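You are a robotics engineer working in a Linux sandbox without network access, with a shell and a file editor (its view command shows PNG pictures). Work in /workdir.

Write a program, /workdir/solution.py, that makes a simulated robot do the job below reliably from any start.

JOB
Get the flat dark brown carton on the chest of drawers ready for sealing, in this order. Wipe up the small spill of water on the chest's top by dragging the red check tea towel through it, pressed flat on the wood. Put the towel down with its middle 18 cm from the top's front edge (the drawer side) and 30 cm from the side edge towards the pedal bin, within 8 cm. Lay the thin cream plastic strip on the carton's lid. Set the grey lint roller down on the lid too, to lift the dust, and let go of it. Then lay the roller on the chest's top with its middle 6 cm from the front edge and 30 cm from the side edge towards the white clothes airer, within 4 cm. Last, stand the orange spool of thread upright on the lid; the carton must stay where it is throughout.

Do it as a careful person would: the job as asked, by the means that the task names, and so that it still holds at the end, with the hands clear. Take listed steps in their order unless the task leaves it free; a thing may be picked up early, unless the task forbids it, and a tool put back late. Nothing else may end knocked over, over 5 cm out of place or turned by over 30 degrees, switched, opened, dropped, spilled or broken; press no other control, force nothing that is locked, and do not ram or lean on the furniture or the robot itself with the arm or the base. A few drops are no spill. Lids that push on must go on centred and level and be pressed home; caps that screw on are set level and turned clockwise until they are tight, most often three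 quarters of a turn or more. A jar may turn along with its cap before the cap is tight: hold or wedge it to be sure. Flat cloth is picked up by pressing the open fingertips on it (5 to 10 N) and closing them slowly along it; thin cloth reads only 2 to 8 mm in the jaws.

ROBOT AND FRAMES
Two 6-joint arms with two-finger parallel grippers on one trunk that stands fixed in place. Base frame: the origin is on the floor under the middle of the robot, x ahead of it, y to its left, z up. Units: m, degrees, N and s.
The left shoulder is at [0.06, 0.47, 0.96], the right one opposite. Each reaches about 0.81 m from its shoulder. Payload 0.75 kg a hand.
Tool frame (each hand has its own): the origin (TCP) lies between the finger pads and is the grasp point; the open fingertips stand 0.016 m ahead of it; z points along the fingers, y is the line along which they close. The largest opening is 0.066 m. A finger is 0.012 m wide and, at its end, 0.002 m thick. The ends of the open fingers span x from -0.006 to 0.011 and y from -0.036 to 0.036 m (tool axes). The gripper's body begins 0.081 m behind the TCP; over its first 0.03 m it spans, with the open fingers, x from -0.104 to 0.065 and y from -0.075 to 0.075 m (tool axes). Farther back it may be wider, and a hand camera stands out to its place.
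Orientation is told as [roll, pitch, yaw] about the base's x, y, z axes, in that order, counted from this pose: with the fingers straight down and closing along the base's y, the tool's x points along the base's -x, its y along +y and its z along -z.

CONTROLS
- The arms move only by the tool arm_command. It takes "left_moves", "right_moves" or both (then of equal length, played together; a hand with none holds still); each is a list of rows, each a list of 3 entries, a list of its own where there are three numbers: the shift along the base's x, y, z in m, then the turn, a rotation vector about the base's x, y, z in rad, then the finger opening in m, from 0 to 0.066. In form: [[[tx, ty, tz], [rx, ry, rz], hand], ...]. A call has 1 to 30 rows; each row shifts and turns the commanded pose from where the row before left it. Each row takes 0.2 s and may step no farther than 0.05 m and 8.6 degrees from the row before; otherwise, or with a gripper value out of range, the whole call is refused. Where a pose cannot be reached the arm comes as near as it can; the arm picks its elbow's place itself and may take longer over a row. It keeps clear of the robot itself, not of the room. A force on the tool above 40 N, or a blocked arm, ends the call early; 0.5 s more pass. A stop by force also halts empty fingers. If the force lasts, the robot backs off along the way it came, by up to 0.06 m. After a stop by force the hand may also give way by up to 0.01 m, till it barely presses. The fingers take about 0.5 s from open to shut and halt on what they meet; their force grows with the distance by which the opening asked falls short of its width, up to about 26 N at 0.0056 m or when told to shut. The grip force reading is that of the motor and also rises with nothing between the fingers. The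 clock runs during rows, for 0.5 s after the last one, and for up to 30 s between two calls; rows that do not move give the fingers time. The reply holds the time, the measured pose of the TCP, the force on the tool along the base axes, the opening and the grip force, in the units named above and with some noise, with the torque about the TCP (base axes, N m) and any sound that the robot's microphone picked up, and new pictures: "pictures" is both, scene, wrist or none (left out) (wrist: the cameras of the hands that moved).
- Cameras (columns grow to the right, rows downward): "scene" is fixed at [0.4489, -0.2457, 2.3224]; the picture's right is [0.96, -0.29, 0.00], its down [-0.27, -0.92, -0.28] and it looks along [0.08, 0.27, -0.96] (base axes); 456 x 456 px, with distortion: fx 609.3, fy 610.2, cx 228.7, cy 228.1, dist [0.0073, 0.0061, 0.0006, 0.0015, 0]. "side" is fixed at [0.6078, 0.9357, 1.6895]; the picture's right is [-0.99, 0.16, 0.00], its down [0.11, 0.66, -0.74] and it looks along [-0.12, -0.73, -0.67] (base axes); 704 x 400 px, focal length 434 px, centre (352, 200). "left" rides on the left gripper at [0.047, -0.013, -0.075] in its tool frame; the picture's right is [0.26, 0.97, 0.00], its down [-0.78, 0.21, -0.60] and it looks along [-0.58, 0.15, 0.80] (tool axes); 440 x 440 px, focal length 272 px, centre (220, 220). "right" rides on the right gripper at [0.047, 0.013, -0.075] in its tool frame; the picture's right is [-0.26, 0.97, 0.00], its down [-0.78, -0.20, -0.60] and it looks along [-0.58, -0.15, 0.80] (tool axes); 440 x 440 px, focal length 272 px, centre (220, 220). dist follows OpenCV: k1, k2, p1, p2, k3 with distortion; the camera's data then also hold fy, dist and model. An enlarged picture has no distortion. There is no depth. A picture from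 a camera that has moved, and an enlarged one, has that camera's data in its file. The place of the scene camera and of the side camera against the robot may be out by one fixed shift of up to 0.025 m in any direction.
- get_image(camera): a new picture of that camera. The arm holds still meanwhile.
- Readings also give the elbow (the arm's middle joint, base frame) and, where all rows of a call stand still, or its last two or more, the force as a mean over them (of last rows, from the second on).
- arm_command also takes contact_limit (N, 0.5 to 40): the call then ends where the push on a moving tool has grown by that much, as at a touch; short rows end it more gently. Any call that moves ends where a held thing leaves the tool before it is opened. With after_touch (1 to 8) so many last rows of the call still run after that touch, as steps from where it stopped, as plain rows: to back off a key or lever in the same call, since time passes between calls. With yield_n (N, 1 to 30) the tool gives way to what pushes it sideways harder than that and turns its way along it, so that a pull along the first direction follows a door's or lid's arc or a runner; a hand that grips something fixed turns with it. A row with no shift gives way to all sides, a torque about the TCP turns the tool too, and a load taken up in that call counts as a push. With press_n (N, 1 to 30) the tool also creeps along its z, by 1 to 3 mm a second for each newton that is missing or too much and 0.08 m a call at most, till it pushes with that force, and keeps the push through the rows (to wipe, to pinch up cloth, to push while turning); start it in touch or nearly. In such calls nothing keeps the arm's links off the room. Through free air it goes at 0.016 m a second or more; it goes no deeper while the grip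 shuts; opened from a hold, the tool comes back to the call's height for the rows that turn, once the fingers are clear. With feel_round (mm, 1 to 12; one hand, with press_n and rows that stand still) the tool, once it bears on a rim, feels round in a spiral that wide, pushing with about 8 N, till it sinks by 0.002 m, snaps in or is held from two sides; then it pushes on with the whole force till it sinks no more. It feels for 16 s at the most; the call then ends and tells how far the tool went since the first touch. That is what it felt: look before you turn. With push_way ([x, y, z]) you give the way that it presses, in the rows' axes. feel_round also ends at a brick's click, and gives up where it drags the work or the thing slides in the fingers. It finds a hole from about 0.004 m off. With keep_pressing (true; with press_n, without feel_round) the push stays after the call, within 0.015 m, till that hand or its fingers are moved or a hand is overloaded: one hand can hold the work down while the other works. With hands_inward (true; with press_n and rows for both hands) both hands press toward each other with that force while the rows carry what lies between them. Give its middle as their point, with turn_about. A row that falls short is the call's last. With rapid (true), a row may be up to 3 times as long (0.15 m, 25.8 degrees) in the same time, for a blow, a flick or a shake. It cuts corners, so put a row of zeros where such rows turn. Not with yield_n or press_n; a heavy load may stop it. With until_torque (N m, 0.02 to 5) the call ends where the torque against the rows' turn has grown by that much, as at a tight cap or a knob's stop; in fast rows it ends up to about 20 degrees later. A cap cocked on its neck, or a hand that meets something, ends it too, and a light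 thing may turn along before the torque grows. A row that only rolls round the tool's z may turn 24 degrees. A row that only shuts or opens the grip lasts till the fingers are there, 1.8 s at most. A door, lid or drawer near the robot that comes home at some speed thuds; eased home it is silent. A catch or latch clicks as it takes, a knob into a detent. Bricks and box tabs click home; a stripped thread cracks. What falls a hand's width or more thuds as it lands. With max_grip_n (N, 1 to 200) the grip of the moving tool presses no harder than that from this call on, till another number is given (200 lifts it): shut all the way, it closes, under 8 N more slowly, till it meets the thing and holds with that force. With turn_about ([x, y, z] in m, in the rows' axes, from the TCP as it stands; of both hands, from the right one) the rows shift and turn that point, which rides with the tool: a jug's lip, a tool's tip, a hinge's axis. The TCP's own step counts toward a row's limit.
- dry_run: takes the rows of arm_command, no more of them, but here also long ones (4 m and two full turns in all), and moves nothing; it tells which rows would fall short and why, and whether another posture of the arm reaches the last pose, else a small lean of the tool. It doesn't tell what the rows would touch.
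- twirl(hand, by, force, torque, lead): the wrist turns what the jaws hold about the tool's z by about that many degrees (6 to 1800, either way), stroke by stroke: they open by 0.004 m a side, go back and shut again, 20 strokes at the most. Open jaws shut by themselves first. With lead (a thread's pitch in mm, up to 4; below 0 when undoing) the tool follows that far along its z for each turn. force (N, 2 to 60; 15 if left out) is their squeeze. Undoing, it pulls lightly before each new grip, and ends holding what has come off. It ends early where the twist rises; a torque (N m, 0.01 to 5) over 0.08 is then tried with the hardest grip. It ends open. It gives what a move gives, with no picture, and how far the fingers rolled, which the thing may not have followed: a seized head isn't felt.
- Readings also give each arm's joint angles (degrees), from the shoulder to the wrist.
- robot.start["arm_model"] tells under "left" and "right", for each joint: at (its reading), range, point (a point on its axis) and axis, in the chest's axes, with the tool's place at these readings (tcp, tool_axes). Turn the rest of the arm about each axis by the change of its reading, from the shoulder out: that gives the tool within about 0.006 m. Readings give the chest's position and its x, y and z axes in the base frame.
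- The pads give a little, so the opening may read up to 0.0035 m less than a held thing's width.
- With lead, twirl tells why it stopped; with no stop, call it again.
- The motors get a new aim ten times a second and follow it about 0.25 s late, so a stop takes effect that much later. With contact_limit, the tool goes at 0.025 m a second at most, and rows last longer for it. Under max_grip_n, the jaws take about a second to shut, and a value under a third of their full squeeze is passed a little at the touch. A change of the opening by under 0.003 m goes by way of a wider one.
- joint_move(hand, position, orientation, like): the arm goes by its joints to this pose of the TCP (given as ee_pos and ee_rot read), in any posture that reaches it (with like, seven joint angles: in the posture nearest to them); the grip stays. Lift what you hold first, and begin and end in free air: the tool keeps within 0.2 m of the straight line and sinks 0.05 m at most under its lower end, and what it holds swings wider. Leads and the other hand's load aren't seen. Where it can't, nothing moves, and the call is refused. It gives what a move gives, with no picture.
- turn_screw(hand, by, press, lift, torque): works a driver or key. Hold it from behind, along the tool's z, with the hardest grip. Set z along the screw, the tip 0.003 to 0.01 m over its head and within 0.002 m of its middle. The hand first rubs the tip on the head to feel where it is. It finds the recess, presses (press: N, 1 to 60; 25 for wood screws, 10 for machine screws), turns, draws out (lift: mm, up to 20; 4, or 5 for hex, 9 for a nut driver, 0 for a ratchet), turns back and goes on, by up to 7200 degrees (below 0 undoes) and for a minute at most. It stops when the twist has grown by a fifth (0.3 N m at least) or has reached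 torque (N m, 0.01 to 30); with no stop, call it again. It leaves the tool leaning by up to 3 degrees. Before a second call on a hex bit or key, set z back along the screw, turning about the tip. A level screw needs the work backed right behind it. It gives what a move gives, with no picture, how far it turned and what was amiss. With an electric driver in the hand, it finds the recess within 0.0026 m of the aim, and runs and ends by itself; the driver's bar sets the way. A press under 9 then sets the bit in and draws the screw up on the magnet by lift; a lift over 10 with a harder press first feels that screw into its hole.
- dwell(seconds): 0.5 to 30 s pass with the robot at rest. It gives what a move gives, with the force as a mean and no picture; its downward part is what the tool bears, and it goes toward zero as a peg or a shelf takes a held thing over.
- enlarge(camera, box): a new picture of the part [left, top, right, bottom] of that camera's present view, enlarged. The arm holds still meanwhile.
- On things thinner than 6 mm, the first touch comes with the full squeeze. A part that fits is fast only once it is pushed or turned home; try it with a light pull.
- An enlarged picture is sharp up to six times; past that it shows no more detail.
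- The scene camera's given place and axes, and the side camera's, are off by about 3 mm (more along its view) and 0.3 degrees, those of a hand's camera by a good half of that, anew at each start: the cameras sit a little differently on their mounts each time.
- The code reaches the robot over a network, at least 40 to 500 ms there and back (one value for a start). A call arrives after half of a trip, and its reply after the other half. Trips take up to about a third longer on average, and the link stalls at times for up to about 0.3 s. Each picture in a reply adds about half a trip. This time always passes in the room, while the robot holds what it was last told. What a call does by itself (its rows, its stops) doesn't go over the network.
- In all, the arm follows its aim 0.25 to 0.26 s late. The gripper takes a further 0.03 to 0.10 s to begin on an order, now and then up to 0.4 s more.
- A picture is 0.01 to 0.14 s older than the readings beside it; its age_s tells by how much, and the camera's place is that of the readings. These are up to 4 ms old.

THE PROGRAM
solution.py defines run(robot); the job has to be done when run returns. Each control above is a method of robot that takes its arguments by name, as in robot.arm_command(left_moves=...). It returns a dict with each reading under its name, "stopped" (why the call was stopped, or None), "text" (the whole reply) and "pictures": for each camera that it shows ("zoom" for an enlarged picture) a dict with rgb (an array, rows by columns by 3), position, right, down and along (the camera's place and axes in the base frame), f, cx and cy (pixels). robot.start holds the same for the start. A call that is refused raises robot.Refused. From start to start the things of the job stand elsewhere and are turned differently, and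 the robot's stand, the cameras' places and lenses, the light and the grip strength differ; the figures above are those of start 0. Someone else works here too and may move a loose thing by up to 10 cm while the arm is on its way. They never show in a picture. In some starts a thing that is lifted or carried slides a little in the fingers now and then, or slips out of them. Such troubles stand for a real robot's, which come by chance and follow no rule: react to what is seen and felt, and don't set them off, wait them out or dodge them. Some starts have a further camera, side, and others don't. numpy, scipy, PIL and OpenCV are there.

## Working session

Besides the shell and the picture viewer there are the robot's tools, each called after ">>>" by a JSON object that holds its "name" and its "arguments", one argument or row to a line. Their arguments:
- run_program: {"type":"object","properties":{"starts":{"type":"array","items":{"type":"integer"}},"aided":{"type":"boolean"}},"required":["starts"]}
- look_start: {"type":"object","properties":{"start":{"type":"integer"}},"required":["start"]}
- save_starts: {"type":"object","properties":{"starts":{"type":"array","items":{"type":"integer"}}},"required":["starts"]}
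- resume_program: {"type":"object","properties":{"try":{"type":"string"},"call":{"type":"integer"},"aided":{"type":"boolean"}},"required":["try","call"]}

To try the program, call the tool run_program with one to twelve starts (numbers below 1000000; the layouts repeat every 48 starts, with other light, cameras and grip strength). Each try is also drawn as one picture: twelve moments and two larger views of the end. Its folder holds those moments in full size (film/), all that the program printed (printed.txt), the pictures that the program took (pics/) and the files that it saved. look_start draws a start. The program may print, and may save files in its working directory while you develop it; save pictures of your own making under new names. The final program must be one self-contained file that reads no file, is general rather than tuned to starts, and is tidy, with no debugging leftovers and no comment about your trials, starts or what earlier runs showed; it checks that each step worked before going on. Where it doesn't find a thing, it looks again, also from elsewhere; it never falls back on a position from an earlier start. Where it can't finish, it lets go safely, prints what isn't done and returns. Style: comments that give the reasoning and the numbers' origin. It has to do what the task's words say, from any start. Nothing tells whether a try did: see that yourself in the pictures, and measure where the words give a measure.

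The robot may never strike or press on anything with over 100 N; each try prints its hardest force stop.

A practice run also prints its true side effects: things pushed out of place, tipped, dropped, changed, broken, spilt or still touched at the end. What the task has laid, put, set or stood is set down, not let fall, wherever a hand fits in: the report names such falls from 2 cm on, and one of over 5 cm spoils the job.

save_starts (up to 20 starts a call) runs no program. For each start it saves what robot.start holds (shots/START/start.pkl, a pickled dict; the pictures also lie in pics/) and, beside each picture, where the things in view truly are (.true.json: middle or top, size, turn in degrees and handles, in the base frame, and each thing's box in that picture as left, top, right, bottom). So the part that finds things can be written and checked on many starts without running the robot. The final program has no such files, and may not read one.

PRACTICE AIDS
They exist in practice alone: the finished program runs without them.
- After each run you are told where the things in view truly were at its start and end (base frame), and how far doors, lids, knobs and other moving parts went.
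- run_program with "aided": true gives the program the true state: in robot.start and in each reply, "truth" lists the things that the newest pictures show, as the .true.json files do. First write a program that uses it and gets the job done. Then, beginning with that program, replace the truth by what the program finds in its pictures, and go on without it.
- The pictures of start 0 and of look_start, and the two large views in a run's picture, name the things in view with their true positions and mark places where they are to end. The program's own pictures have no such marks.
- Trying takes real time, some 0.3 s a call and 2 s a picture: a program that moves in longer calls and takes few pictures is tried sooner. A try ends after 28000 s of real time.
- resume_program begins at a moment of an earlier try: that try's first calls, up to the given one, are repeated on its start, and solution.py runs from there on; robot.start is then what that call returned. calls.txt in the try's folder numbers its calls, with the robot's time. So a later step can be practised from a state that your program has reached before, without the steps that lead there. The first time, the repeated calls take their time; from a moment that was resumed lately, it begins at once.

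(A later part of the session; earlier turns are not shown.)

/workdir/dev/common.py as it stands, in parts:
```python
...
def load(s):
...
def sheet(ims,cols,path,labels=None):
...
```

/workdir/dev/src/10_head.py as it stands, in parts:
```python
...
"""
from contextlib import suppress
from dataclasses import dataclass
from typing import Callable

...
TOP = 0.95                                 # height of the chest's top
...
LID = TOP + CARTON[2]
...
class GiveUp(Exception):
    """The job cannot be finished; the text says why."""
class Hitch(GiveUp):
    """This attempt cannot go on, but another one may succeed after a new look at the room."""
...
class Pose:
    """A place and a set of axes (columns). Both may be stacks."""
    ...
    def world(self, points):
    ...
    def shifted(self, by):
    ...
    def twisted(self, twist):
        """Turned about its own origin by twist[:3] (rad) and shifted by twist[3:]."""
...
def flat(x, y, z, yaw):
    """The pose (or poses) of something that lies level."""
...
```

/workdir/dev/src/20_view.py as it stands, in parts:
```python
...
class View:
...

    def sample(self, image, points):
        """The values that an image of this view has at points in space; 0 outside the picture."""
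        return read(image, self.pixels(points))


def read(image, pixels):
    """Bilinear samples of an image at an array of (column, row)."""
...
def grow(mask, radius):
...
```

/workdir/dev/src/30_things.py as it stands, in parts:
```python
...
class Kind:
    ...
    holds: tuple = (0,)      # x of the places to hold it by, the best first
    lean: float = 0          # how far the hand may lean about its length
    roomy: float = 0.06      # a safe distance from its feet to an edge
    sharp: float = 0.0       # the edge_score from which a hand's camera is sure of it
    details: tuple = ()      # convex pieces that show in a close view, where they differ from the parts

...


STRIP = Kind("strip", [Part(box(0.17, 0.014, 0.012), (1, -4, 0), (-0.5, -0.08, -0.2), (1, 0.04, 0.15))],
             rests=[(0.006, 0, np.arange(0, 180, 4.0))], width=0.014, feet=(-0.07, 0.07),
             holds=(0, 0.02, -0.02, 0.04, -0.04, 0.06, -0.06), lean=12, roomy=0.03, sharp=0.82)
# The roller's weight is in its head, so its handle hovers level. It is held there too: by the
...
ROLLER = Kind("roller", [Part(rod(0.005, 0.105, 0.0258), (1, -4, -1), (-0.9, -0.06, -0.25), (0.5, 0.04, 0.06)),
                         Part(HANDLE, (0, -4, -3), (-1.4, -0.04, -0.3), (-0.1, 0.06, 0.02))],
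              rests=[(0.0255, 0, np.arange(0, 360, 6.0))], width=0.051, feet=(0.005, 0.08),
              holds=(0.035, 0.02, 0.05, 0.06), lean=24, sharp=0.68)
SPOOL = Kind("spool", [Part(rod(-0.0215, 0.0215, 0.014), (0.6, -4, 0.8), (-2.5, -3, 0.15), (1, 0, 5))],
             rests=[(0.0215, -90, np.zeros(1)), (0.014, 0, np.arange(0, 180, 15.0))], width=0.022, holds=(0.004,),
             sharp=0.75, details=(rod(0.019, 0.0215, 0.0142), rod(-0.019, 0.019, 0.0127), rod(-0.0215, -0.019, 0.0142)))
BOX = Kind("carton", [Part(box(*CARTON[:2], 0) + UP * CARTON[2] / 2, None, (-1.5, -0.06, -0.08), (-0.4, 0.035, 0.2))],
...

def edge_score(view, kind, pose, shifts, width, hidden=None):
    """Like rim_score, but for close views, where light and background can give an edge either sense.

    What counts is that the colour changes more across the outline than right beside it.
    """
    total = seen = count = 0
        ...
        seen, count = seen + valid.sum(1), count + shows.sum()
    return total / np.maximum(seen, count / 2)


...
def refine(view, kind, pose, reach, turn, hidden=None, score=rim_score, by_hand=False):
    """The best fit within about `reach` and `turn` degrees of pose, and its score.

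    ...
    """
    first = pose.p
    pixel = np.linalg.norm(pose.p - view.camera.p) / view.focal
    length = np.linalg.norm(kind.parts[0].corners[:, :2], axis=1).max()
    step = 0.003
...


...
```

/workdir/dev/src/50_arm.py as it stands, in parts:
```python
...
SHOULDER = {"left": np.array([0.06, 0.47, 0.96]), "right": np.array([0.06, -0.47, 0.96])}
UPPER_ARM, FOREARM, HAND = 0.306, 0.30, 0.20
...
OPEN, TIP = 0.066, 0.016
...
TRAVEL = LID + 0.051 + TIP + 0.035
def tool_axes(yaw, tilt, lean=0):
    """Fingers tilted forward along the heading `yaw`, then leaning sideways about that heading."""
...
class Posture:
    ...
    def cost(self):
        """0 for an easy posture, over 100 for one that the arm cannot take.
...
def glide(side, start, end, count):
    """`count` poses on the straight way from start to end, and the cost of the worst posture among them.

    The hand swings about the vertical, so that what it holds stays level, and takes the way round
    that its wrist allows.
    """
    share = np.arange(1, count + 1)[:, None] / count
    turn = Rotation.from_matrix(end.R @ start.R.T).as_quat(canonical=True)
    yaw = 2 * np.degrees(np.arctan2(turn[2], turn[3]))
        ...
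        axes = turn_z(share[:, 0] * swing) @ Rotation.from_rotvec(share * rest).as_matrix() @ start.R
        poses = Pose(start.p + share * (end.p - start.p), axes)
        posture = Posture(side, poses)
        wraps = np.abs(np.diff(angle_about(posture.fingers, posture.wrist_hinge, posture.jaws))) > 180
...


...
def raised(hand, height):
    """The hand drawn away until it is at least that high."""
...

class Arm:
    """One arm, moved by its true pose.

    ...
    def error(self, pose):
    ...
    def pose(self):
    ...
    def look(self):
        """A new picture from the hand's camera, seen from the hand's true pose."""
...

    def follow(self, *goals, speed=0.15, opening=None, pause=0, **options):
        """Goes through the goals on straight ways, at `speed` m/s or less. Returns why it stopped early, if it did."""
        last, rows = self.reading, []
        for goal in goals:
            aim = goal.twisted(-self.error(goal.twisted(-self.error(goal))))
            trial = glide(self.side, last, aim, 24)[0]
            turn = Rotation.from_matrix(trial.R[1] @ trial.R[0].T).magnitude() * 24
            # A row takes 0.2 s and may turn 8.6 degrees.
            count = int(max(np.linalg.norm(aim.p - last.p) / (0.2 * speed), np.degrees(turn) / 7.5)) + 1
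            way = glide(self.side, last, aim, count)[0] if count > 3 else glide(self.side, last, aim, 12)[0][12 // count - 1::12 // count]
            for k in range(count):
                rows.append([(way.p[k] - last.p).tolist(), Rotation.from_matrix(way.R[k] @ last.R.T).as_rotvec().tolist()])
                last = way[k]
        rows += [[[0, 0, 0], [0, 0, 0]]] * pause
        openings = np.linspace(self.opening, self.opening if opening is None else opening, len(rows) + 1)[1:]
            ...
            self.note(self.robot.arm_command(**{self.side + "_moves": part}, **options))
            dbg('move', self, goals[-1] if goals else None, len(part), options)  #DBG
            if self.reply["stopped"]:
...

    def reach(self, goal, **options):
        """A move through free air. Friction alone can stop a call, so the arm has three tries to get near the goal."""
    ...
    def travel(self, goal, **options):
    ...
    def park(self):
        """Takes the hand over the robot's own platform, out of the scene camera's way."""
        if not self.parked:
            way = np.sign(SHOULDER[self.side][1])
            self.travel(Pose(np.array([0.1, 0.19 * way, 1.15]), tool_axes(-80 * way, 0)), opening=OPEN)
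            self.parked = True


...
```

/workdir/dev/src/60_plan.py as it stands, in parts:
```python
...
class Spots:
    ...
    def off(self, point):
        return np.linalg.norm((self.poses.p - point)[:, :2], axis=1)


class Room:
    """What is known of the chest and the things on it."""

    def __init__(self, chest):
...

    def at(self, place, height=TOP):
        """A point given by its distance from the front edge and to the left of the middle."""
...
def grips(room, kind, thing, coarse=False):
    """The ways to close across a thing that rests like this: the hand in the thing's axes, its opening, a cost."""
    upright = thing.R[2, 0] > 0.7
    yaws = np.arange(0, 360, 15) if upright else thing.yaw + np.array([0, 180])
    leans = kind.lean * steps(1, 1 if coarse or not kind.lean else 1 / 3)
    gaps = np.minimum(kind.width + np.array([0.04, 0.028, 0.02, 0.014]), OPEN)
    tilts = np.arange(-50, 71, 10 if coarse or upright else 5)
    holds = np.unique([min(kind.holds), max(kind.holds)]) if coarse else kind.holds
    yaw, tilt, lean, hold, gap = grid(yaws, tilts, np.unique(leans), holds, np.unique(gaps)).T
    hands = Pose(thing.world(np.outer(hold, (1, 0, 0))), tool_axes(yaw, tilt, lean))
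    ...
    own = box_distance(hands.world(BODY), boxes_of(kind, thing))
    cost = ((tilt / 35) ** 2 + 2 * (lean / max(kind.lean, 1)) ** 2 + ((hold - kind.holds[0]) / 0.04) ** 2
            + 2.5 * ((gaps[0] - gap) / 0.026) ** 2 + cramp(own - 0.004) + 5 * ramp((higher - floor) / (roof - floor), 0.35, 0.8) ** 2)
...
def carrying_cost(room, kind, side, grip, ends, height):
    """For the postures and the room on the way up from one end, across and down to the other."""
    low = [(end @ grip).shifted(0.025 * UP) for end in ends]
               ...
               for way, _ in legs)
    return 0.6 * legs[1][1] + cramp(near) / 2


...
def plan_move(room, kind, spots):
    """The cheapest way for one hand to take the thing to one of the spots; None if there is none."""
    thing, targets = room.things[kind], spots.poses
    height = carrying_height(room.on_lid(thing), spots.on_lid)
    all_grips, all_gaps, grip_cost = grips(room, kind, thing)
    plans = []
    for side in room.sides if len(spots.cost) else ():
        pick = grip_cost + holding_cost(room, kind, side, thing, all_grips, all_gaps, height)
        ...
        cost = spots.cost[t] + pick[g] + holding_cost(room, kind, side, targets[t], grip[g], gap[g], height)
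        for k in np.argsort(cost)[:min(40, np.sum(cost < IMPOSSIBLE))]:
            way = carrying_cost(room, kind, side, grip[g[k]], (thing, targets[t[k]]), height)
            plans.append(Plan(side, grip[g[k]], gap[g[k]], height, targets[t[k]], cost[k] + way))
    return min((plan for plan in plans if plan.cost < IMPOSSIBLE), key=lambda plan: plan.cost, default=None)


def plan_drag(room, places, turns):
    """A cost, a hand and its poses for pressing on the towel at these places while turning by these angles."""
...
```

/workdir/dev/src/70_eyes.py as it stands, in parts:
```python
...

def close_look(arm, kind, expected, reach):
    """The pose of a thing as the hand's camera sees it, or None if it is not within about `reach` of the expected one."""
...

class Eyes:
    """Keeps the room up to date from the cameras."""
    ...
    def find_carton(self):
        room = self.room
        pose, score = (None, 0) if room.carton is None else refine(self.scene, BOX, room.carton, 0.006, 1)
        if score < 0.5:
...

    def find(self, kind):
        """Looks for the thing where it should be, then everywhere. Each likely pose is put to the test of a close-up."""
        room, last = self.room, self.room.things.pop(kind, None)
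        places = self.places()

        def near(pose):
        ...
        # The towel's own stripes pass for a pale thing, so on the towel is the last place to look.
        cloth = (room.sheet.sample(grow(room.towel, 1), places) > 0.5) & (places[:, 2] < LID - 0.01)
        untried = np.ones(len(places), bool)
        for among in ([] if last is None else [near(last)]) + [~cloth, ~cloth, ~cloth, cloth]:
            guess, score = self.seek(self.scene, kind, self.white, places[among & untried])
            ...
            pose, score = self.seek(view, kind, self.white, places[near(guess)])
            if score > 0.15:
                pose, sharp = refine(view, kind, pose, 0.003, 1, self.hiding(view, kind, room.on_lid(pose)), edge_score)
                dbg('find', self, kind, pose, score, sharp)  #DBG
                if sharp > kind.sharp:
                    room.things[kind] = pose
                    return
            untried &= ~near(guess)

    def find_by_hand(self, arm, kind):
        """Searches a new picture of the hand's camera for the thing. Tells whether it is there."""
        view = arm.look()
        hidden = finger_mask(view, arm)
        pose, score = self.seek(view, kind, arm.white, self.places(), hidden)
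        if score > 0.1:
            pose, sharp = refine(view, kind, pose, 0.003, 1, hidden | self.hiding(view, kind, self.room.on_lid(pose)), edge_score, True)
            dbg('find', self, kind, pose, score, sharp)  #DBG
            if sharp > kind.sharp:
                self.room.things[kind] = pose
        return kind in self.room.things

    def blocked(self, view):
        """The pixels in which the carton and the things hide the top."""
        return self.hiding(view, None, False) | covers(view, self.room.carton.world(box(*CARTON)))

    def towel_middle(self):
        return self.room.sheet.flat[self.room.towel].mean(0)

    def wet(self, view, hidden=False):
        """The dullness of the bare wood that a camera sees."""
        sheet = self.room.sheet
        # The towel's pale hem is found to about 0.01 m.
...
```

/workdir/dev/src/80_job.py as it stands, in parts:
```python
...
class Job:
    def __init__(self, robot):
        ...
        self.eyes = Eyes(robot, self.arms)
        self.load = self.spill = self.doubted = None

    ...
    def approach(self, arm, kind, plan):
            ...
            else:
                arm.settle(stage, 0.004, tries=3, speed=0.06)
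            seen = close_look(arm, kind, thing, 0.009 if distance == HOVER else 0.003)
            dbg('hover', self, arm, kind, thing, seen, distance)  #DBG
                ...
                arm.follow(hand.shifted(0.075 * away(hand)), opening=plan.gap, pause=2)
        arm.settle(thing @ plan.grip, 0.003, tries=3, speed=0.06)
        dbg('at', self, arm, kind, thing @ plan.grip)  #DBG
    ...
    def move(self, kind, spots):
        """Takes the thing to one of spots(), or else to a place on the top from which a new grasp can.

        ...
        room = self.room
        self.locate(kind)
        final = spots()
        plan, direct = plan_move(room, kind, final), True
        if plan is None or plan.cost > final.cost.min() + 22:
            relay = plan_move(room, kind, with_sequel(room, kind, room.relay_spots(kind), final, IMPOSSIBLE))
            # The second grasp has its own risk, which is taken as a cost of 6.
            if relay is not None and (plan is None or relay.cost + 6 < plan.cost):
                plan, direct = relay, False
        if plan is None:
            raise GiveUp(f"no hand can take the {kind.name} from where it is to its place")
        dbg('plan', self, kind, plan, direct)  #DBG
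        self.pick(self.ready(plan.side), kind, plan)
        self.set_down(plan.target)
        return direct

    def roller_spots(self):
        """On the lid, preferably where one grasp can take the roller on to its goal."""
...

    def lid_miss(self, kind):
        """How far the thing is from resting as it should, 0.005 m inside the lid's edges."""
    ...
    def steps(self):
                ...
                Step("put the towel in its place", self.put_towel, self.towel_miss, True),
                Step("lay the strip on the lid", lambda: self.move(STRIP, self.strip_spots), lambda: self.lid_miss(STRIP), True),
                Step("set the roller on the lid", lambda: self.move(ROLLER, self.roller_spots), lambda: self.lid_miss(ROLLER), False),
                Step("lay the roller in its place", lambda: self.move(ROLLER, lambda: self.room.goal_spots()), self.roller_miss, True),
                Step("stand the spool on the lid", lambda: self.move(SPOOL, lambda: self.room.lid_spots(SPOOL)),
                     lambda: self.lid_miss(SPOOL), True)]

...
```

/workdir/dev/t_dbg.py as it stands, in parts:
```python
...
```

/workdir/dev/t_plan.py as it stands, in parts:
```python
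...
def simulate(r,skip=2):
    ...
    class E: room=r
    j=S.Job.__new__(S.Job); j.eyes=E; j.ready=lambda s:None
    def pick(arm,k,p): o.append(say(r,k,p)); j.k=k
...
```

```bash
cd /workdir/dev; python - <<'E'
p='src/50_arm.py'; t=open(p).read()
t=t.replace('''    """`count` poses on the straight way from start to end, and the cost of the worst posture among them.

    The hand swings about the vertical, so that what it holds stays level, and takes the way round
    that its wrist allows.
    """
    share = np.arange(1, count + 1)[:, None] / count
''','''    """`count` poses on the way from start to end, and the cost of the worst posture among them.

    The wrist goes in an arc round the shoulder, so the arm is nowhere more stretched or folded than
    at the ends. The hand swings about the vertical, so that what it holds stays level, and takes
    the way round that its wrist allows.
    """
    share = np.arange(1, count + 1)[:, None] / count
    first, last = (complex(*(pose.p - HAND * pose.R[:, 2] - SHOULDER[side])[:2]) for pose in (start, end))
    arc = first * (last / first) ** share
''')
t=t.replace('''        poses = Pose(start.p + share * (end.p - start.p), axes)
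''','''        across = SHOULDER[side][:2] + np.c_[arc.real, arc.imag] + HAND * axes[:, :2, 2]
        poses = Pose(np.c_[across, start.p[2] + share * (end.p - start.p)[2]], axes)
''')
t=t.replace('''        """Goes through the goals on straight ways, at `speed` m/s or less. Returns why it stopped early, if it did."""
        last, rows = self.reading, []
        for goal in goals:
            aim = goal.twisted(-self.error(goal.twisted(-self.error(goal))))
            trial = glide(self.side, last, aim, 24)[0]
            turn = Rotation.from_matrix(trial.R[1] @ trial.R[0].T).magnitude() * 24
            # A row takes 0.2 s and may turn 8.6 degrees.
            count = int(max(np.linalg.norm(aim.p - last.p) / (0.2 * speed), np.degrees(turn) / 7.5)) + 1
            way = glide(self.side, last, aim, count)[0] if count > 3 else glide(self.side, last, aim, 12)[0][12 // count - 1::12 // count]
            for k in range(count):
                rows.append([(way.p[k] - last.p).tolist(), Rotation.from_matrix(way.R[k] @ last.R.T).as_rotvec().tolist()])
                last = way[k]
''','''        """Goes to the goal, if any, at `speed` m/s or less and waits `pause` rows. Returns why it stopped early, if it did."""
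        last, rows = self.reading, []
        if goal is not None:
            way = glide(self.side, last, goal.twisted(-self.error(goal.twisted(-self.error(goal)))), 240)[0]
            shift = np.linalg.norm(np.diff(way.p, axis=0), axis=1).max()
            turn = np.degrees(Rotation.from_matrix(way.R[1] @ way.R[0].T).magnitude())
            # A row takes 0.2 s and may turn 8.6 degrees.
            count = int(240 * max(shift / (0.2 * speed), turn / 7.5)) + 1
            for k in np.arange(1, count + 1) * 240 // count - 1:
                rows.append([(way.p[k] - last.p).tolist(), Rotation.from_matrix(way.R[k] @ last.R.T).as_rotvec().tolist()])
                last = way[k]
''')
t=t.replace("def follow(self, *goals, speed","def follow(self, goal=None, speed").replace("goals[-1] if goals else None","goal")
t=t.replace('''    def reach(self, goal, **options):''','''    def sink(self, goal, within):
        """Settles among things. A short, slow move ends within 0.01 m unless something is in the way, so it does not push on."""
        for _ in range(3):
            stopped = self.follow(goal, speed=0.06)
            short = np.linalg.norm(self.pose.p - goal.p)
            if stopped or short > 0.014:
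                raise Hitch(f"something is in the {self.side} hand's way")
            if short < within:
                break

    def reach(self, goal, **options):''')
t=t.replace('''        """Takes the hand over the robot's own platform, out of the scene camera's way."""
        if not self.parked:
            way = np.sign(SHOULDER[self.side][1])
            self.travel(Pose(np.array([0.1, 0.19 * way, 1.15]), tool_axes(-80 * way, 0)), opening=OPEN)
            self.parked = True
''','''        if not self.parked:
            self.travel(parking(self.side), opening=OPEN)
            self.parked = True
''')
t=t.replace('''class Arm:
''','''def parking(side):
    """A pose over the robot's own platform, out of the scene camera's way."""
    way = np.sign(SHOULDER[side][1])
    return Pose(np.array([0.1, 0.19 * way, 1.15]), tool_axes(-80 * way, 0))


class Arm:
''')
open(p,'w').write(t)

p='src/60_plan.py'; t=open(p).read()
t=t.replace('''    """For the postures and the room on the way up from one end, across and down to the other."""''','''    """For the postures and the room on the way up from one end, across and down to the other, and for coming and going."""''')
t=t.replace('''    return 0.6 * legs[1][1] + cramp(near) / 2
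''','''    empty = max(glide(side, parking(side), raised(end @ grip, TRAVEL), 24)[1] for end in ends)
    return 0.6 * legs[1][1] + cramp(near) / 2 + 10 * (empty > IMPOSSIBLE)
''')
t=t.replace('''        for k in np.argsort(cost)[:min(40, np.sum(cost < IMPOSSIBLE))]:
            way = carrying_cost(room, kind, side, grip[g[k]], (thing, targets[t[k]]), height)
            plans.append(Plan(side, grip[g[k]], gap[g[k]], height, targets[t[k]], cost[k] + way))
    return min((plan for plan in plans if plan.cost < IMPOSSIBLE), key=lambda plan: plan.cost, default=None)
''','''        # The way between them is slow to work out, so it is done only while a pair can still be clearly the best.
        for k in np.argsort(cost)[:1500]:
            if cost[k] + 4 > (best.cost if best else IMPOSSIBLE):
                break
            total = cost[k] + carrying_cost(room, kind, side, grip[g[k]], (thing, targets[t[k]]), height)
            if total < (best.cost if best else IMPOSSIBLE):
                best = Plan(side, grip[g[k]], gap[g[k]], height, targets[t[k]], total)
    return best
''')
t=t.replace('''    plans = []
    for side in room.sides if len(spots.cost) else ():''','''    best = None
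    for side in room.sides if len(spots.cost) else ():''')
open(p,'w').write(t)
E
time python t_dbg.py; grep -n "follow(" src/*.py | grep -v "def follow"
```

```text
1831 [7.63922973 8.0958335  8.15949626 8.30068685 8.4059009 ]
rol r c21 g65 x16 t38 l24 r55/56 >17,-33,41
[('right', 626), ('right', 626), ('right', 628), ('right', 628), ('right', 626), ('right', 626), ('right', 626), ('right', 626), ('right', 626), ('right', 626), ('right', 625), ('right', 625)] 44
src/50_arm.py:170:            self.follow(goal, **options)
src/50_arm.py:178:            stopped = self.follow(goal, speed=0.06)
src/80_job.py:82:            arm.follow(start.shifted(0.001 * UP), speed=0.04)
src/80_job.py:83:            arm.follow(pause=5, press_n=force, **down)
src/80_job.py:84:            arm.follow(pause=12, opening=0.0, press_n=force, **down)
src/80_job.py:92:                if not arm.follow(station.shifted((arm.pose.p[2] - station.p[2]) * UP), speed=0.05, press_n=5, **down):
src/80_job.py:95:        arm.follow(arm.pose.shifted(0.012 * UP))
src/80_job.py:96:        arm.follow(pause=4, opening=0.045)
src/80_job.py:208:                arm.follow(hand.shifted(0.075 * away(hand)), opening=plan.gap, pause=2)
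src/80_job.py:216:        arm.follow(pause=5, opening=max(kind.width - 0.008, 0))
src/80_job.py:217:        arm.follow(pause=1, opening=0.0)
src/80_job.py:222:        arm.follow(hand.shifted(0.035 * UP), speed=0.06)
src/80_job.py:250:        arm.follow(pause=4, opening=min(arm.gap + 0.008, OPEN))
src/80_job.py:253:        arm.follow(start.shifted(0.014 * UP), speed=0.02, opening=max(gap, arm.opening))
src/80_job.py:254:        arm.follow(start.shifted(0.014 * UP + 0.06 * away(start)), speed=0.08)
real	0m10.703s
user	0m13.445s
sys	0m1.300s
```

```bash
cd /workdir/dev; python - <<'E'
p='src/10_head.py'; t=open(p).read()
t=t.replace("from contextlib import suppress\n","from contextlib import suppress\nfrom copy import copy\n")
open(p,'w').write(t)

p='src/30_things.py'; t=open(p).read()
t=t.replace("    sharp: float = 0.0       # the edge_score from which a hand's camera is sure of it\n","    sharp: tuple = ()        # the edge_score that it reaches, and its likes do not, for the scene camera and for a hand's\n")
t=t.replace("sharp=0.82)","sharp=(0.8, 0.87))").replace("sharp=0.68)","sharp=(0.68, 0.6))").replace("sharp=0.75, details","sharp=(0.72, 0.75), details")
t=t.replace('''def edge_score(view, kind, pose, shifts, width, hidden=None):
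    """Like rim_score, but for close views, where light and background can give an edge either sense.

    What counts is that the colour changes more across the outline than right beside it.
    """''','''def edge_score(view, kind, pose, shifts, width, hidden=None, share=0.5):
    """Like rim_score, but for close views, where light and background can give an edge either sense.

    What counts is that the colour changes more across the outline than right beside it. That
    `share` of the outline must be seen for a full score.
    """''').replace("np.maximum(seen, count / 2)","np.maximum(seen, count * share)")
open(p,'w').write(t)

p='src/60_plan.py'; t=open(p).read()
t=t.replace('''        return np.linalg.norm((self.poses.p - point)[:, :2], axis=1)
''','''        return np.linalg.norm((self.poses.p - point)[:, :2], axis=1)

    def on_either_end(self):
        flipped = self.poses.R * (-1, 1, -1)
        return Spots(Pose(np.tile(self.poses.p, (2, 1)), np.vstack([self.poses.R, flipped])), np.tile(self.cost, 2), self.on_lid)
''')
t=t.replace('''    def at(self, place, height=TOP):''','''    def supposing(self, kind, pose):
        """The room as it would be with a thing at another pose, or gone."""
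        room = copy(self)
        room.things = {each: at for each, at in {**self.things, kind: pose}.items() if at is not None}
        return room

    def at(self, place, height=TOP):''')
t=t.replace("    upright = thing.R[2, 0] > 0.7\n","    upright = abs(thing.R[2, 0]) > 0.7\n")
t=t.replace('''    thing, targets = room.things[kind], spots.poses
''','''    # A spool that has fallen over may be stood on either end.
    spots = spots.on_either_end() if kind is SPOOL else spots
    thing, targets = room.things[kind], spots.poses
''')
t=t.replace('''def plan_drag(room''','''def plan_route(room, kind, spots, easy=22):
    """The moves that take the thing to one of the spots: one, or two with a new grasp between them, or none.

    A single move is good enough if its own cost is below `easy`.
    """
    direct = plan_move(room, kind, spots)
    if direct is None or direct.cost > spots.cost.min() + easy:
        relays = with_sequel(room, kind, room.relay_spots(kind), spots, IMPOSSIBLE)
        for _ in range(4):
            first = plan_move(room, kind, relays)
            # The second grasp has its own risk, which is taken as a cost of 6.
            if first is None or direct is not None and first.cost + 6 > direct.cost:
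                break
            second = plan_move(room.supposing(kind, first.target), kind, spots)
            if second is not None:
                return [first, second]
            alike = (relays.off(first.target.p) < 0.05) & (relays.poses.R[:, :, 0] @ first.target.R[:, 0] > 0.9)
            relays = relays.plus(1000 * alike)
    return [] if direct is None else [direct]


def plan_drag(room''')
open(p,'w').write(t)

p='src/70_eyes.py'; t=open(p).read()
a=t.index("def close_look("); b=t.index("class Eyes:")
t=t[:a]+t[b:]
t=t.replace('''            if score > 0.15:
                pose, sharp = refine(view, kind, pose, 0.003, 1, self.hiding(view, kind, room.on_lid(pose)), edge_score)
                dbg('find', self, kind, pose, score, sharp)  #DBG
                if sharp > kind.sharp:
                    room.things[kind] = pose
                    return
            untried &= ~near(guess)
''','''            if score > 0.15 and self.confirm(view, kind, pose, kind.sharp[0]):
                return
            untried &= ~near(guess)
''')
a=t.index("    def find_by_hand("); b=t.index("    def blocked(")
t=t[:a]+'''    def find_by_hand(self, arm, kind):
        """Searches a new picture of the hand's camera for the thing. Tells whether it is there."""
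        view, places = arm.look(), self.places()
        hidden = finger_mask(view, arm)
        pose, score = self.seek(view, kind, arm.white, places[~self.on_towel(places)], hidden)
        return score > 0.2 and self.confirm(view, kind, pose, max(kind.sharp), hidden)

    def close_look(self, arm, kind, expected, reach):
        """The pose of a thing as the hand's camera sees it, or None if it is not within about `reach` of the expected one."""
        view = arm.look()
        hidden = finger_mask(view, arm) | self.hiding(view, kind, True)
        pose, score = refine(view, kind, expected, reach, 3, hidden, edge_score, True)
        # A long thing that has been pushed lengthwise still fits with its sides, but better further along.
        along = np.outer(steps(0.1, 0.004), pose.R[:, 0] * (1, 1, 0))
        rival = pose.shifted(along[np.argmax(edge_score(view, kind, pose, along, 0.003, hidden))])
        rival, better = refine(view, kind, rival, 0.006, 3, hidden, edge_score, True)
        dbg('close', score, better, np.linalg.norm(rival.p - pose.p))  #DBG
        if better > score + 0.06:
            pose, score = rival, better * (np.linalg.norm(rival.p - pose.p) < 0.012)
        return pose if score > kind.sharp[1] else None

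'''+t[b:]
t=t.replace('''    def find(self, kind):''','''    def on_towel(self, places):
        return (self.room.sheet.sample(grow(self.room.towel, 1), places) > 0.5) & (places[:, 2] < LID - 0.01)

    def confirm(self, view, kind, pose, least, hidden=False):
        """Enters the thing at about that pose if nearly all its outline shows there. Tells whether it did."""
        on_lid = self.room.on_lid(pose)
        hidden = hidden | self.hiding(view, kind, on_lid)
        pose, _ = refine(view, kind, pose, 0.003, 1, hidden, edge_score)
        sharp = edge_score(view, kind, pose, np.zeros((1, 3)), 1.5 * view.pixel(pose.p), hidden, 0.85)[0]
        dbg('find', self, kind, pose, 0, sharp)  #DBG
        # A stretch of floor between an edge and a joint of the tiles looks like the strip, but has no support.
        if sharp > least and self.room.inside(pose.p, on_lid) > -0.002:
            self.room.things[kind] = pose
        return kind in self.room.things

    def find(self, kind):''')
t=t.replace('''        room, last = self.room, self.room.things.pop(kind, None)
        places = self.places()
''','''        last, places = self.room.things.pop(kind, None), self.places()
''')
t=t.replace('''        cloth = (room.sheet.sample(grow(room.towel, 1), places) > 0.5) & (places[:, 2] < LID - 0.01)
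        untried = np.ones(len(places), bool)
''','''        cloth, untried = self.on_towel(places), np.ones(len(places), bool)
''')
open(p,'w').write(t)

p='src/20_view.py'; t=open(p).read()
t=t.replace('''    def sample(self, image, points):
        """The values''','''    def pixel(self, point):
        """The size of a pixel at that point."""
        return np.linalg.norm(point - self.camera.p) / self.focal

    def sample(self, image, points):
        """The values''',1)
open(p,'w').write(t)
p='src/30_things.py'; t=open(p).read()
t=t.replace('''    first = pose.p
    pixel = np.linalg.norm(pose.p - view.camera.p) / view.focal
''','''    first, pixel = pose.p, view.pixel(pose.p)
''')
open(p,'w').write(t)

p='src/80_job.py'; t=open(p).read()
t=t.replace("arm.settle(stage, 0.004, tries=3, speed=0.06)","arm.sink(stage, 0.004)").replace("arm.settle(thing @ plan.grip, 0.003, tries=3, speed=0.06)","arm.sink(thing @ plan.grip, 0.003)")
t=t.replace("seen = close_look(","seen = self.eyes.close_look(")
a=t.index("        room = self.room\n        self.locate(kind)"); b=t.index("    def roller_spots(")
t=t[:a]+'''        self.locate(kind)
        # After one relay any single move will do, so that the thing is not passed round for ever.
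        route = plan_route(self.room, kind, spots(), IMPOSSIBLE if self.relayed is kind else 22)
        if not route:
            raise GiveUp(f"no hand can take the {kind.name} from where it is to its place")
        plan, direct = route[0], len(route) == 1
        dbg('plan', self, kind, plan, direct)  #DBG
        self.pick(self.ready(plan.side), kind, plan)
        self.set_down(plan.target)
        self.relayed = None if direct else kind
        return direct

'''+t[b:]
t=t.replace("self.load = self.spill = self.doubted = None","self.load = self.spill = self.doubted = self.relayed = None")
a=t.index("    def roller_spots("); b=t.index("    def lid_miss(")
t=t[:a]+t[b:]
t=t.replace("self.move(STRIP, self.strip_spots)","self.move(STRIP, strip_spots)").replace("self.move(ROLLER, self.roller_spots)","self.move(ROLLER, roller_spots)")
t=t.replace("lambda: self.room.goal_spots()","Room.goal_spots")
t=t.replace('''self.move(SPOOL, lambda: self.room.lid_spots(SPOOL)),
                     lambda''','''self.move(SPOOL, spool_spots), lambda''')
t=t.replace("plan_route(self.room, kind, spots(),","plan_route(self.room, kind, spots(self.room),").replace("one of spots(), or else","one of spots(room), or else")
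open(p,'w').write(t)
p='src/60_plan.py'; t=open(p).read()
t=t.replace('''def plan_drag(room''','''def roller_spots(room):
    """On the lid, preferably where one grasp can take the roller on to its goal."""
    return with_sequel(room, ROLLER, room.lid_spots(ROLLER), room.goal_spots(), 40)


def strip_spots(room):
    """On the lid, but off the part of it that the roller will need."""
    spots, room = room.lid_spots(STRIP), room.supposing(STRIP, None)
    later = roller_spots(room)
    route = plan_route(room, ROLLER, later) if ROLLER in room.things else []
    roller = route[-1].target if route else later.poses[np.argmin(later.cost)]
    near = box_distance(spots.poses.world(skin(STRIP)), boxes_of(ROLLER, roller))
    return spots.plus(np.minimum(2 * cramp(near, 0.035), 30))


def spool_spots(room):
    return room.lid_spots(SPOOL)


def plan_drag(room''')
open(p,'w').write(t)
t=open('t_plan.py').read().replace("j.ready=lambda s:None","j.ready=lambda s:None; j.relayed=None"); open('t_plan.py','w').write(t)
E
cat > t_dbg.py <<'E'
from t_plan import *
import t_plan; t_plan.VERB=True
def put(r,k,u,v,z,yaw): r.things[k]=S.flat(*r.at((u/1000,v/1000),0.95+z/1000),yaw)
for s,u,v in((21,17,-371),(0,30,-350)):
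  for yaw in(0,45,90,135):
    d,T=load(s); r=room_of(T); put(r,S.STRIP,308,-284,81,45); put(r,S.ROLLER,52,-94,25.5,81); put(r,S.SPOOL,u,v,14,yaw)
    t=time.time(); print(s,yaw,simulate(r,5),round(time.time()-t))
E
python t_dbg.py
```

```text
21 0 ['spo r c4 g62 x-1 t30 l0 r40/51 >19,-29,60'] 1
21 45 ['spo r c5 g62 x-1 t30 l0 r38/51 >19,-28,60'] 1
21 90 ['spo r c6 g62 x0 t25 l0 r44/51 >16,-26,-0'] 1
21 135 ['spo r c5 g62 x9 t-35 l0 r47/52 >19,-28,15'] 1
0 0 ['spo r c4 g62 x2 t25 l0 r44/51 >18,-26,75'] 1
0 45 ['spo r c7 g62 x2 t20 l0 r43/51 >13,-24,-0'] 1
0 90 ['FAIL no hand can take the spool from where it is to its place'] 163
0 135 ['spo r c15 g36 x6 t25 l0 r50/51 >19,-28,75'] 1
```

```bash
cd /workdir/dev; python - <<'E'
p='src/60_plan.py'; t=open(p).read()
t=t.replace("    leans = kind.lean * steps(1, 1 if coarse or not kind.lean else 1 / 3)\n","    leans = [0] if upright else kind.lean * steps(1, 1 if coarse else 1 / 3)\n").replace("np.unique(leans), holds","leans, holds").replace("max(kind.lean, 1)","kind.lean")
open(p,'w').write(t)
p='src/30_things.py'; t=open(p).read()
t=t.replace("width=0.022, holds=(0.004,),\n             sharp","width=0.022, holds=(0.004,),\n             lean=24, sharp").replace("# how far the hand may lean about its length","# how far the hand may lean about its length, where that is level")
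open(p,'w').write(t)
E
python t_dbg.py; (timeout 3000 python t_plan.py $(seq 0 17) > /tmp/p1.txt 2>&1 &) ; (timeout 3000 python t_plan.py $(seq 18 35) > /tmp/p2.txt 2>&1 &); sleep 480; cat /tmp/p1.txt /tmp/p2.txt
```

```text
21 0 ['spo r c4 g62 x-1 t30 l0 r40/51 >19,-29,60'] 4
21 45 ['spo r c5 g62 x-1 t30 l0 r38/51 >19,-28,60'] 2
21 90 ['spo r c5 g62 x-2 t26 l8 r42/50 >16,-29,-15'] 2
21 135 ['spo r c4 g62 x12 t-36 l8 r44/51 >19,-29,60'] 2
0 0 ['spo r c4 g62 x2 t25 l0 r44/51 >18,-26,75'] 2
0 45 ['spo r c6 g62 x-0 t26 l8 r42/49 >19,-28,60'] 1
0 90 ['spo r c10 g42 x-1 t31 l24 r39/49 >13,-23,-15'] 1
0 135 ['spo r c6 g50 x12 t-38 l16 r46/51 >20,-29,75'] 4
0 0.35 0.20 str l c10 g54 x71 t50 l0 r44/55 | rol l c21 g66 x16 t-43 l16 r34/54 | rol l c11 g66 x19 t34 l16 r57/49 | spo r c3 g62 x4 t30 l0 r39/54 40s
1 0.35 0.10 str r c7 g34 x-31 t40 l4 r35/51 | RELAY rol l c16 g66 x35 t26 l8 r45/52 | rol r c15 g65 x16 t38 l24 r55/49 | rol r c10 g66 x19 t34 l16 r51/54 | spo r c3 g62 x4 t20 l0 r44/52 87s
2 0.35 0.10 str r c12 g34 x-51 t36 l8 r38/52 | RELAY rol l c18 g66 x20 t26 l8 r44/51 | rol r c17 g66 x16 t38 l24 r55/50 | rol r c7 g66 x34 t29 l16 r52/55 | spo r c2 g62 x4 t30 l0 r33/50 91s
3 0.30 -0.25 str r c8 g28 x-3 t13 l8 r32/52 | rol r c7 g66 x50 t17 l8 r52/45 | rol r c4 g65 x50 t-9 l8 r50/45 | spo r c1 g62 x4 t10 l0 r35/49 48s
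4 0.30 0.15 str l c10 g42 x-74 t50 l0 r45/55 | rol l c24 g66 x20 t-41 l8 r30/56 | rol l c14 g66 x19 t34 l16 r58/51 | spo r c2 g62 x4 t20 l0 r36/51 52s
5 0.30 0.25 str l c9 g54 x54 t45 l4 r35/55 | rol l c12 g66 x19 t-34 l16 r31/54 | rol l c5 g66 x19 t34 l16 r54/39 | spo l c7 g42 x4 t50 l0 r54/51 42s
6 0.45 0.15 str r c20 g34 x-54 t46 l8 r46/57 | RELAY rol l c38 g66 x60 t36 l8 r46/55 | rol r c30 g65 x60 t57 l16 r57/51 | rol r c18 g65 x65 t50 l24 r52/52 | spo r c5 g62 x4 t40 l0 r41/54 54s
7 0.40 0.05 str r c14 g42 x50 t28 l12 r42/55 | RELAY rol l c17 g66 x50 t26 l8 r39/51 | rol r c15 g65 x16 t38 l24 r55/49 | rol r c7 g66 x19 t25 l16 r54/54 | spo r c2 g62 x4 t30 l0 r38/50 65s
18 0.35 0.10 str r c13 g34 x-48 t28 l12 r39/55 | RELAY rol l c11 g66 x35 t21 l8 r41/50 | rol r c9 g66 x60 t36 l8 r54/46 | rol r c6 g65 x21 t25 l16 r54/53 | spo r c1 g62 x4 t20 l0 r37/50 143s
19 0.35 0.20 str r c15 g28 x-69 t31 l8 r43/53 | rol l c19 g66 x20 t31 l8 r40/56 | rol l c6 g65 x16 t38 l24 r54/43 | spo r c4 g62 x4 t40 l0 r36/53 26s
20 0.30 0.25 str l c10 g34 x73 t45 l4 r38/51 | rol l c11 g66 x20 t30 l0 r36/54 | rol l c4 g66 x19 t34 l16 r53/39 | spo l c5 g62 x4 t50 l0 r52/52 43s
21 0.40 0.15 str l c27 g42 x73 t55 l0 r50/58 | rol l c33 g66 x60 t-52 l16 r42/58 | rol r c14 g65 x16 t-42 l24 r53/55 | spo r c3 g62 x4 t30 l0 r39/54 60s
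22 0.35 0.20 str r c8 g54 x-67 t25 l0 r44/53 | rol l c21 g66 x19 t-38 l16 r37/56 | rol l c9 g65 x16 t38 l24 r56/44 | spo r c4 g62 x4 t40 l0 r38/53 36s
23 0.35 0.10 str r c11 g28 x67 t26 l8 r38/53 | RELAY rol l c16 g66 x20 t26 l8 r43/51 | rol r c15 g65 x16 t38 l24 r55/49 | rol r c10 g66 x19 t34 l16 r51/54 | spo r c2 g62 x4 t30 l0 r34/49 87s
24 0.35 0.20 str r c13 g28 x-67 t26 l8 r44/54 | rol l c21 g66 x19 t-38 l16 r38/56 | rol l c9 g65 x16 t38 l24 r56/44 | spo r c4 g62 x4 t40 l0 r36/53 36s
```

```bash
cd /workdir/dev; pkill -f t_plan.py; python - <<'E'
p='src/60_plan.py'; t=open(p).read()
t=t.replace('''        # The way between them is slow to work out, so it is done only while a pair can still be clearly the best.
        for k in np.argsort(cost)[:1500]:
            if cost[k] + 4 > (best.cost if best else IMPOSSIBLE):
                break
''','''        # The way between them is slow to work out: only the best 50 get it, or as many as it takes to find one.
        for rank, k in enumerate(np.argsort(cost)[:min(1000, np.sum(cost < IMPOSSIBLE))]):
            if best and (rank > 50 or cost[k] > best.cost):
                break
''')
open(p,'w').write(t)
E
cat > t_prof.py <<'E'
from t_plan import *
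import cProfile,pstats
d,T=load(int(sys.argv[1])); r=room_of(T)
cc=S.carrying_cost; L=[]
def spy(room,kind,side,grip,ends,h):
    c=cc(room,kind,side,grip,ends,h); e=[S.glide(side,S.parking(side),S.raised(end@grip,S.TRAVEL),24)[1]>300 for end in ends]; L.append((kind.name,side,c>300,*e)); return c
if len(sys.argv)>2: S.carrying_cost=spy
pr=cProfile.Profile(); pr.enable(); print(simulate(r)); pr.disable()
import collections; print(collections.Counter(L))
if len(sys.argv)==2: pstats.Stats(pr).sort_stats('cumtime').print_stats(16)
E
python t_prof.py 21 x & python t_prof.py 2 | cut -c1-150; wait
```

```text
['str l c27 g42 x73 t55 l0 r50/58', 'rol l c33 g66 x60 t-52 l16 r42/58', 'rol r c14 g65 x16 t-42 l24 r53/55', 'spo r c3 g62 x4 t40 l0 r37/51']
Counter({('roller', 'left', np.False_, np.False_, np.False_): 63, ('roller', 'right', np.False_, np.False_, np.False_): 51, ('strip', 'left', np.True_, np.False_, np.False_): 49, ('spool', 'right', np.False_, np.False_, np.False_): 30, ('strip', 'left', np.False_, np.False_, np.False_): 16})
['str r c12 g34 x-51 t36 l8 r38/51', 'RELAY rol l c19 g66 x20 t26 l8 r44/51', 'rol r c17 g66 x16 t38 l24 r55/51', 'rol r c8 g65 x34 t34 l16 r51/53', '
Counter()
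         1429889 function calls in 79.371 seconds

   Ordered by: cumulative time
   List reduced from 268 to 16 due to restriction <16>

   ncalls  tottime  percall  cumtime  percall filename:lineno(function)
        1    0.000    0.000   79.380   79.380 /workdir/dev/t_plan.py:12(simulate)
        5    0.000    0.000   79.380   15.876 S:1526(move)
       54    0.082    0.002   65.692    1.217 S:943(holding_cost)
        5    0.039    0.008   61.032   12.206 S:967(with_sequel)
        6    0.026    0.004   53.012    8.835 S:1015(plan_route)
      184    0.227    0.001   47.022    0.256 S:859(hand_cost)
        1    0.000    0.000   45.940   45.940 S:1557(<lambda>)
        1    0.000    0.000   43.817   43.817 S:1041(strip_spots)
      926   25.987    0.028   31.570    0.034 S:771(box_distance)
        2    0.000    0.000   29.822   14.911 S:1558(<lambda>)
        3    0.000    0.000   26.185    8.728 S:1036(roller_spots)
      726    0.114    0.000   20.244    0.028 S:856(distance)
       10    1.726    0.173   17.338    1.734 S:985(plan_move)
     1971   12.812    0.007   12.830    0.007 S:82(world)
    45126    9.677    0.000    9.677    0.000 {method 'reduce' of 'numpy.ufunc' objects}
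     1495    0.613    0.000    8.098    0.005 S:503(cost)
```

```bash
cd /workdir/dev; python build.py dev; timeout 550 python fake.py 1 | tail -5; tail -12 /tmp/fk/log.txt | cut -c1-160
```

```text
  1   2.9     mv l 11  e[0 0 0] 0.0d F [0, -1, 1] g 0.066 r0.482    
  2   5.8     mv r 11  e[0 0 0] 0.0d F [1, 1, 1] g 0.066 r0.482    Traceback (most recent call last):
  File "/workdir/dev/fake.py", line 37, in <module>
    job.prepare()
    ~~~~~~~~~~~^^
  File "/workdir/solution.py", line 1321, in prepare
    eyes.survey()
    ~~~~~~~~~~~^^
  File "/workdir/solution.py", line 1136, in survey
    self.find(kind)
    ~~~~~~~~~^^^^^^
  File "/workdir/solution.py", line 1198, in find
    if score > 0.15 and self.confirm(view, kind, pose, kind.sharp[0]):
                                                       ~~~~~~~~~~^^^
TypeError: 'float' object is not subscriptable
```

```bash
cd /workdir/dev; grep -n "sharp" src/30_things.py; sed -i 's/lean=24, sharp=0.75, details/lean=24, sharp=(0.72, 0.75), details/; s/lean=24, sharp=0.68)/lean=24, sharp=(0.68, 0.6))/' src/30_things.py;  grep -n "sharp" src/30_things.py; cat fake.py
```

```text
37:    sharp: tuple = ()        # the edge_score that it reaches, and its likes do not, for the scene camera and for a hand's
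47:             holds=(0, 0.02, -0.02, 0.04, -0.04, 0.06, -0.06), lean=12, roomy=0.03, sharp=(0.8, 0.87))
54:              holds=(0.035, 0.02, 0.05, 0.06), lean=24, sharp=(0.68, 0.6))
57:             lean=24, sharp=(0.72, 0.75), details=(rod(0.019, 0.0215, 0.0142), rod(-0.019, 0.019, 0.0127), rod(-0.0215, -0.019, 0.0142)))
37:    sharp: tuple = ()        # the edge_score that it reaches, and its likes do not, for the scene camera and for a hand's
47:             holds=(0, 0.02, -0.02, 0.04, -0.04, 0.06, -0.06), lean=12, roomy=0.03, sharp=(0.8, 0.87))
54:              holds=(0.035, 0.02, 0.05, 0.06), lean=24, sharp=(0.68, 0.6))
57:             lean=24, sharp=(0.72, 0.75), details=(rod(0.019, 0.0215, 0.0142), rod(-0.019, 0.019, 0.0127), rod(-0.0215, -0.019, 0.0142)))
"""Stand-in robot for smoke tests: ideal arms, frozen scene; each step is entered once."""
from common import *; import sys,importlib.util,os
from scipy.spatial.transform import Rotation as Rot
os.makedirs('/tmp/fk',exist_ok=True); os.chdir('/tmp/fk'); open('log.txt','w')
sp=importlib.util.spec_from_file_location('solution','/workdir/solution.py'); S=importlib.util.module_from_spec(sp); sys.modules['solution']=S; sp.loader.exec_module(S)
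class Fake:
    class Refused(Exception): pass
    def __init__(s,n):
        s.start,T=load(n); s.start['truth']=list(T.values()); s.st=dict(s.start); s.sc=s.start['pictures']['scene']; s.P={}; s.cam={}; s.w=0.026
        for h in('left','right'):
            s.P[h]=S.Pose(np.array(s.st[h+'_ee_pos']),Rot.from_euler('xyz',s.st[h+'_ee_rot'],degrees=True).as_matrix()@S.DOWN); s.cam[h]=s.P[h].inverse()@S.View(s.start['pictures'][h]).camera
    def render(s,pos,R,f,cx,cy,n,z):
        u,v=np.meshgrid(np.arange(n)+.5,np.arange(n)+.5); d=np.dstack([(u-cx)/f,(v-cy)/f,0*u+1])@R.T
        W=pos+d*((z-pos[2])/np.minimum(d[...,2],-0.01))[...,None]; q=proj(s.sc,W).astype(np.float32)-.5
        return dict(rgb=cv2.remap(s.sc['rgb'],q[...,0],q[...,1],cv2.INTER_CUBIC),position=pos,right=R[:,0],down=R[:,1],along=R[:,2],f=f,cx=cx,cy=cy)
    def get_image(s,camera):
        if camera=='scene': return {'pictures':{camera:s.sc}}
        c=s.P[camera]@s.cam[camera]; return {'pictures':{camera:s.render(c.p,c.R,272,220,220,440,0.955)}}
    def enlarge(s,camera,box):
        c=S.View(s.sc).camera; k=456/(box[2]-box[0]); return {'pictures':{'zoom':s.render(c.p,c.R,s.sc['f']*k,(s.sc['cx']-box[0])*k,(s.sc['cy']-box[1])*k,456,0.95)}}
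    def arm_command(s,pictures='none',**kw):
        pics={}
        for h in s.P:
            if h+'_moves' not in kw: continue
            assert 1<=len(kw[h+'_moves'])<=30
            for t,r,g in kw[h+'_moves']:
                assert np.linalg.norm(t)<=0.05 and np.linalg.norm(r)<=np.radians(8.6) and 0<=g<=0.066,(t,r,g)
                s.P[h]=s.P[h].twisted(np.r_[r,t]); s.st['clock']+=0.2
            s.st['clock']+=0.7
            s.st.update({h+'_ee_pos':s.P[h].p,h+'_ee_rot':Rot.from_matrix(s.P[h].R@S.DOWN).as_euler('xyz',True),h+'_finger_gap':max(g,s.w)})
            c=s.P[h]@s.cam[h]
            if pictures!='none': pics[h]=s.render(c.p,c.R,272,220,220,440,0.96)
        if pictures=='both': pics['scene']=s.sc
        return dict(s.st,pictures=pics,stopped=None)
f=Fake(int(sys.argv[1])); job=S.Job(S.Rec(f)); S.TRIES=9
for k in (S.STRIP,S.ROLLER,S.SPOOL): k.sharp=0.05
job.prepare()
for step,w in zip(job.steps(),(0.002,0.002,0.014,0.05,0.05,0.02)):
    f.w=w
    try: job.work(step)
    except S.GiveUp as e: print(step.name,e)
```

```bash
cd /workdir/dev; sed -i 's/k.sharp=0.05/k.sharp=(0.05,0.05)/' fake.py; python build.py dev; timeout 570 python fake.py 3 | tail -5; grep -v " mv " /tmp/fk/log.txt | tail -22 | cut -c1-140
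```

```text
Looking again: the roller is not where it was.
Looking again: the spool is not where it was.
104 118.8 again set the roller on the lid
104 118.8 plan roller right  c11 g66 x60 t13 l8 r0.52/0.45 >[40 -95 25] y30
107 125.2   hover roller 90 0.50  moved [1 -11 1] err[1 -10 0] 1deg tilt0
110 127.8   hover roller 45 0.40  moved [2 -7 -2] err[3 -18 -2] -0deg tilt0
112 129.1   hover roller 18 0.31  moved [4 -3 1] err[7 -21 -1] -1deg tilt0
113 130.2   at off(tool) [0 -0 -0] [52 274 26]y-81.0 t0
115 132.8   closed 0.05 [52 274 26]y-81.0 t0
119 138.9   over  held [59 0 10]
122 142.0   down off(tool) [-0 0 -0] [52 274 26]y-81.0 t0
129 150.9   find roller 0.00/0.64 err[0 1 -1] 0deg tilt0
130 150.9   find spool 0.00/0.44 err[-10 -8 -7] tilt0
131 150.9   find strip 0.00/0.86 err[-1 6 0] -0deg tilt0
131 150.9 survey towel [281 107] true [282 102 1]y t carton err[1 8 0] -1deg tilt0 [250 -260 37]y-180.0 t0 | strip [25 -240 6]y90.0 t0 | rol
131 150.9 again lay the roller in its place
131 150.9 plan spool right  c4 g62 x9 t30 l0 r0.29/0.47 >[250 -239 97] y-61
134 156.5   hover spool 90 0.58 (+0.14@19) moved [0 0 0] err[-10 -8 -7] tilt0
134 156.5 HITCH the spool is not where it was
138 162.1   find roller 0.00/0.64 err[0 1 -1] 0deg tilt0
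139 162.1   find spool 0.00/0.44 err[-10 -8 -7] tilt0
140 162.1   find strip 0.00/0.86 err[-1 6 0] -0deg tilt0
140 162.1 survey towel [281 107] true [282 102 1]y t carton err[1 8 0] -1deg tilt0 [250 -260 37]y-180.0 t0 | strip [25 -240 6]y90.0 t0 | rol
140 162.1 again stand the spool on the lid
```

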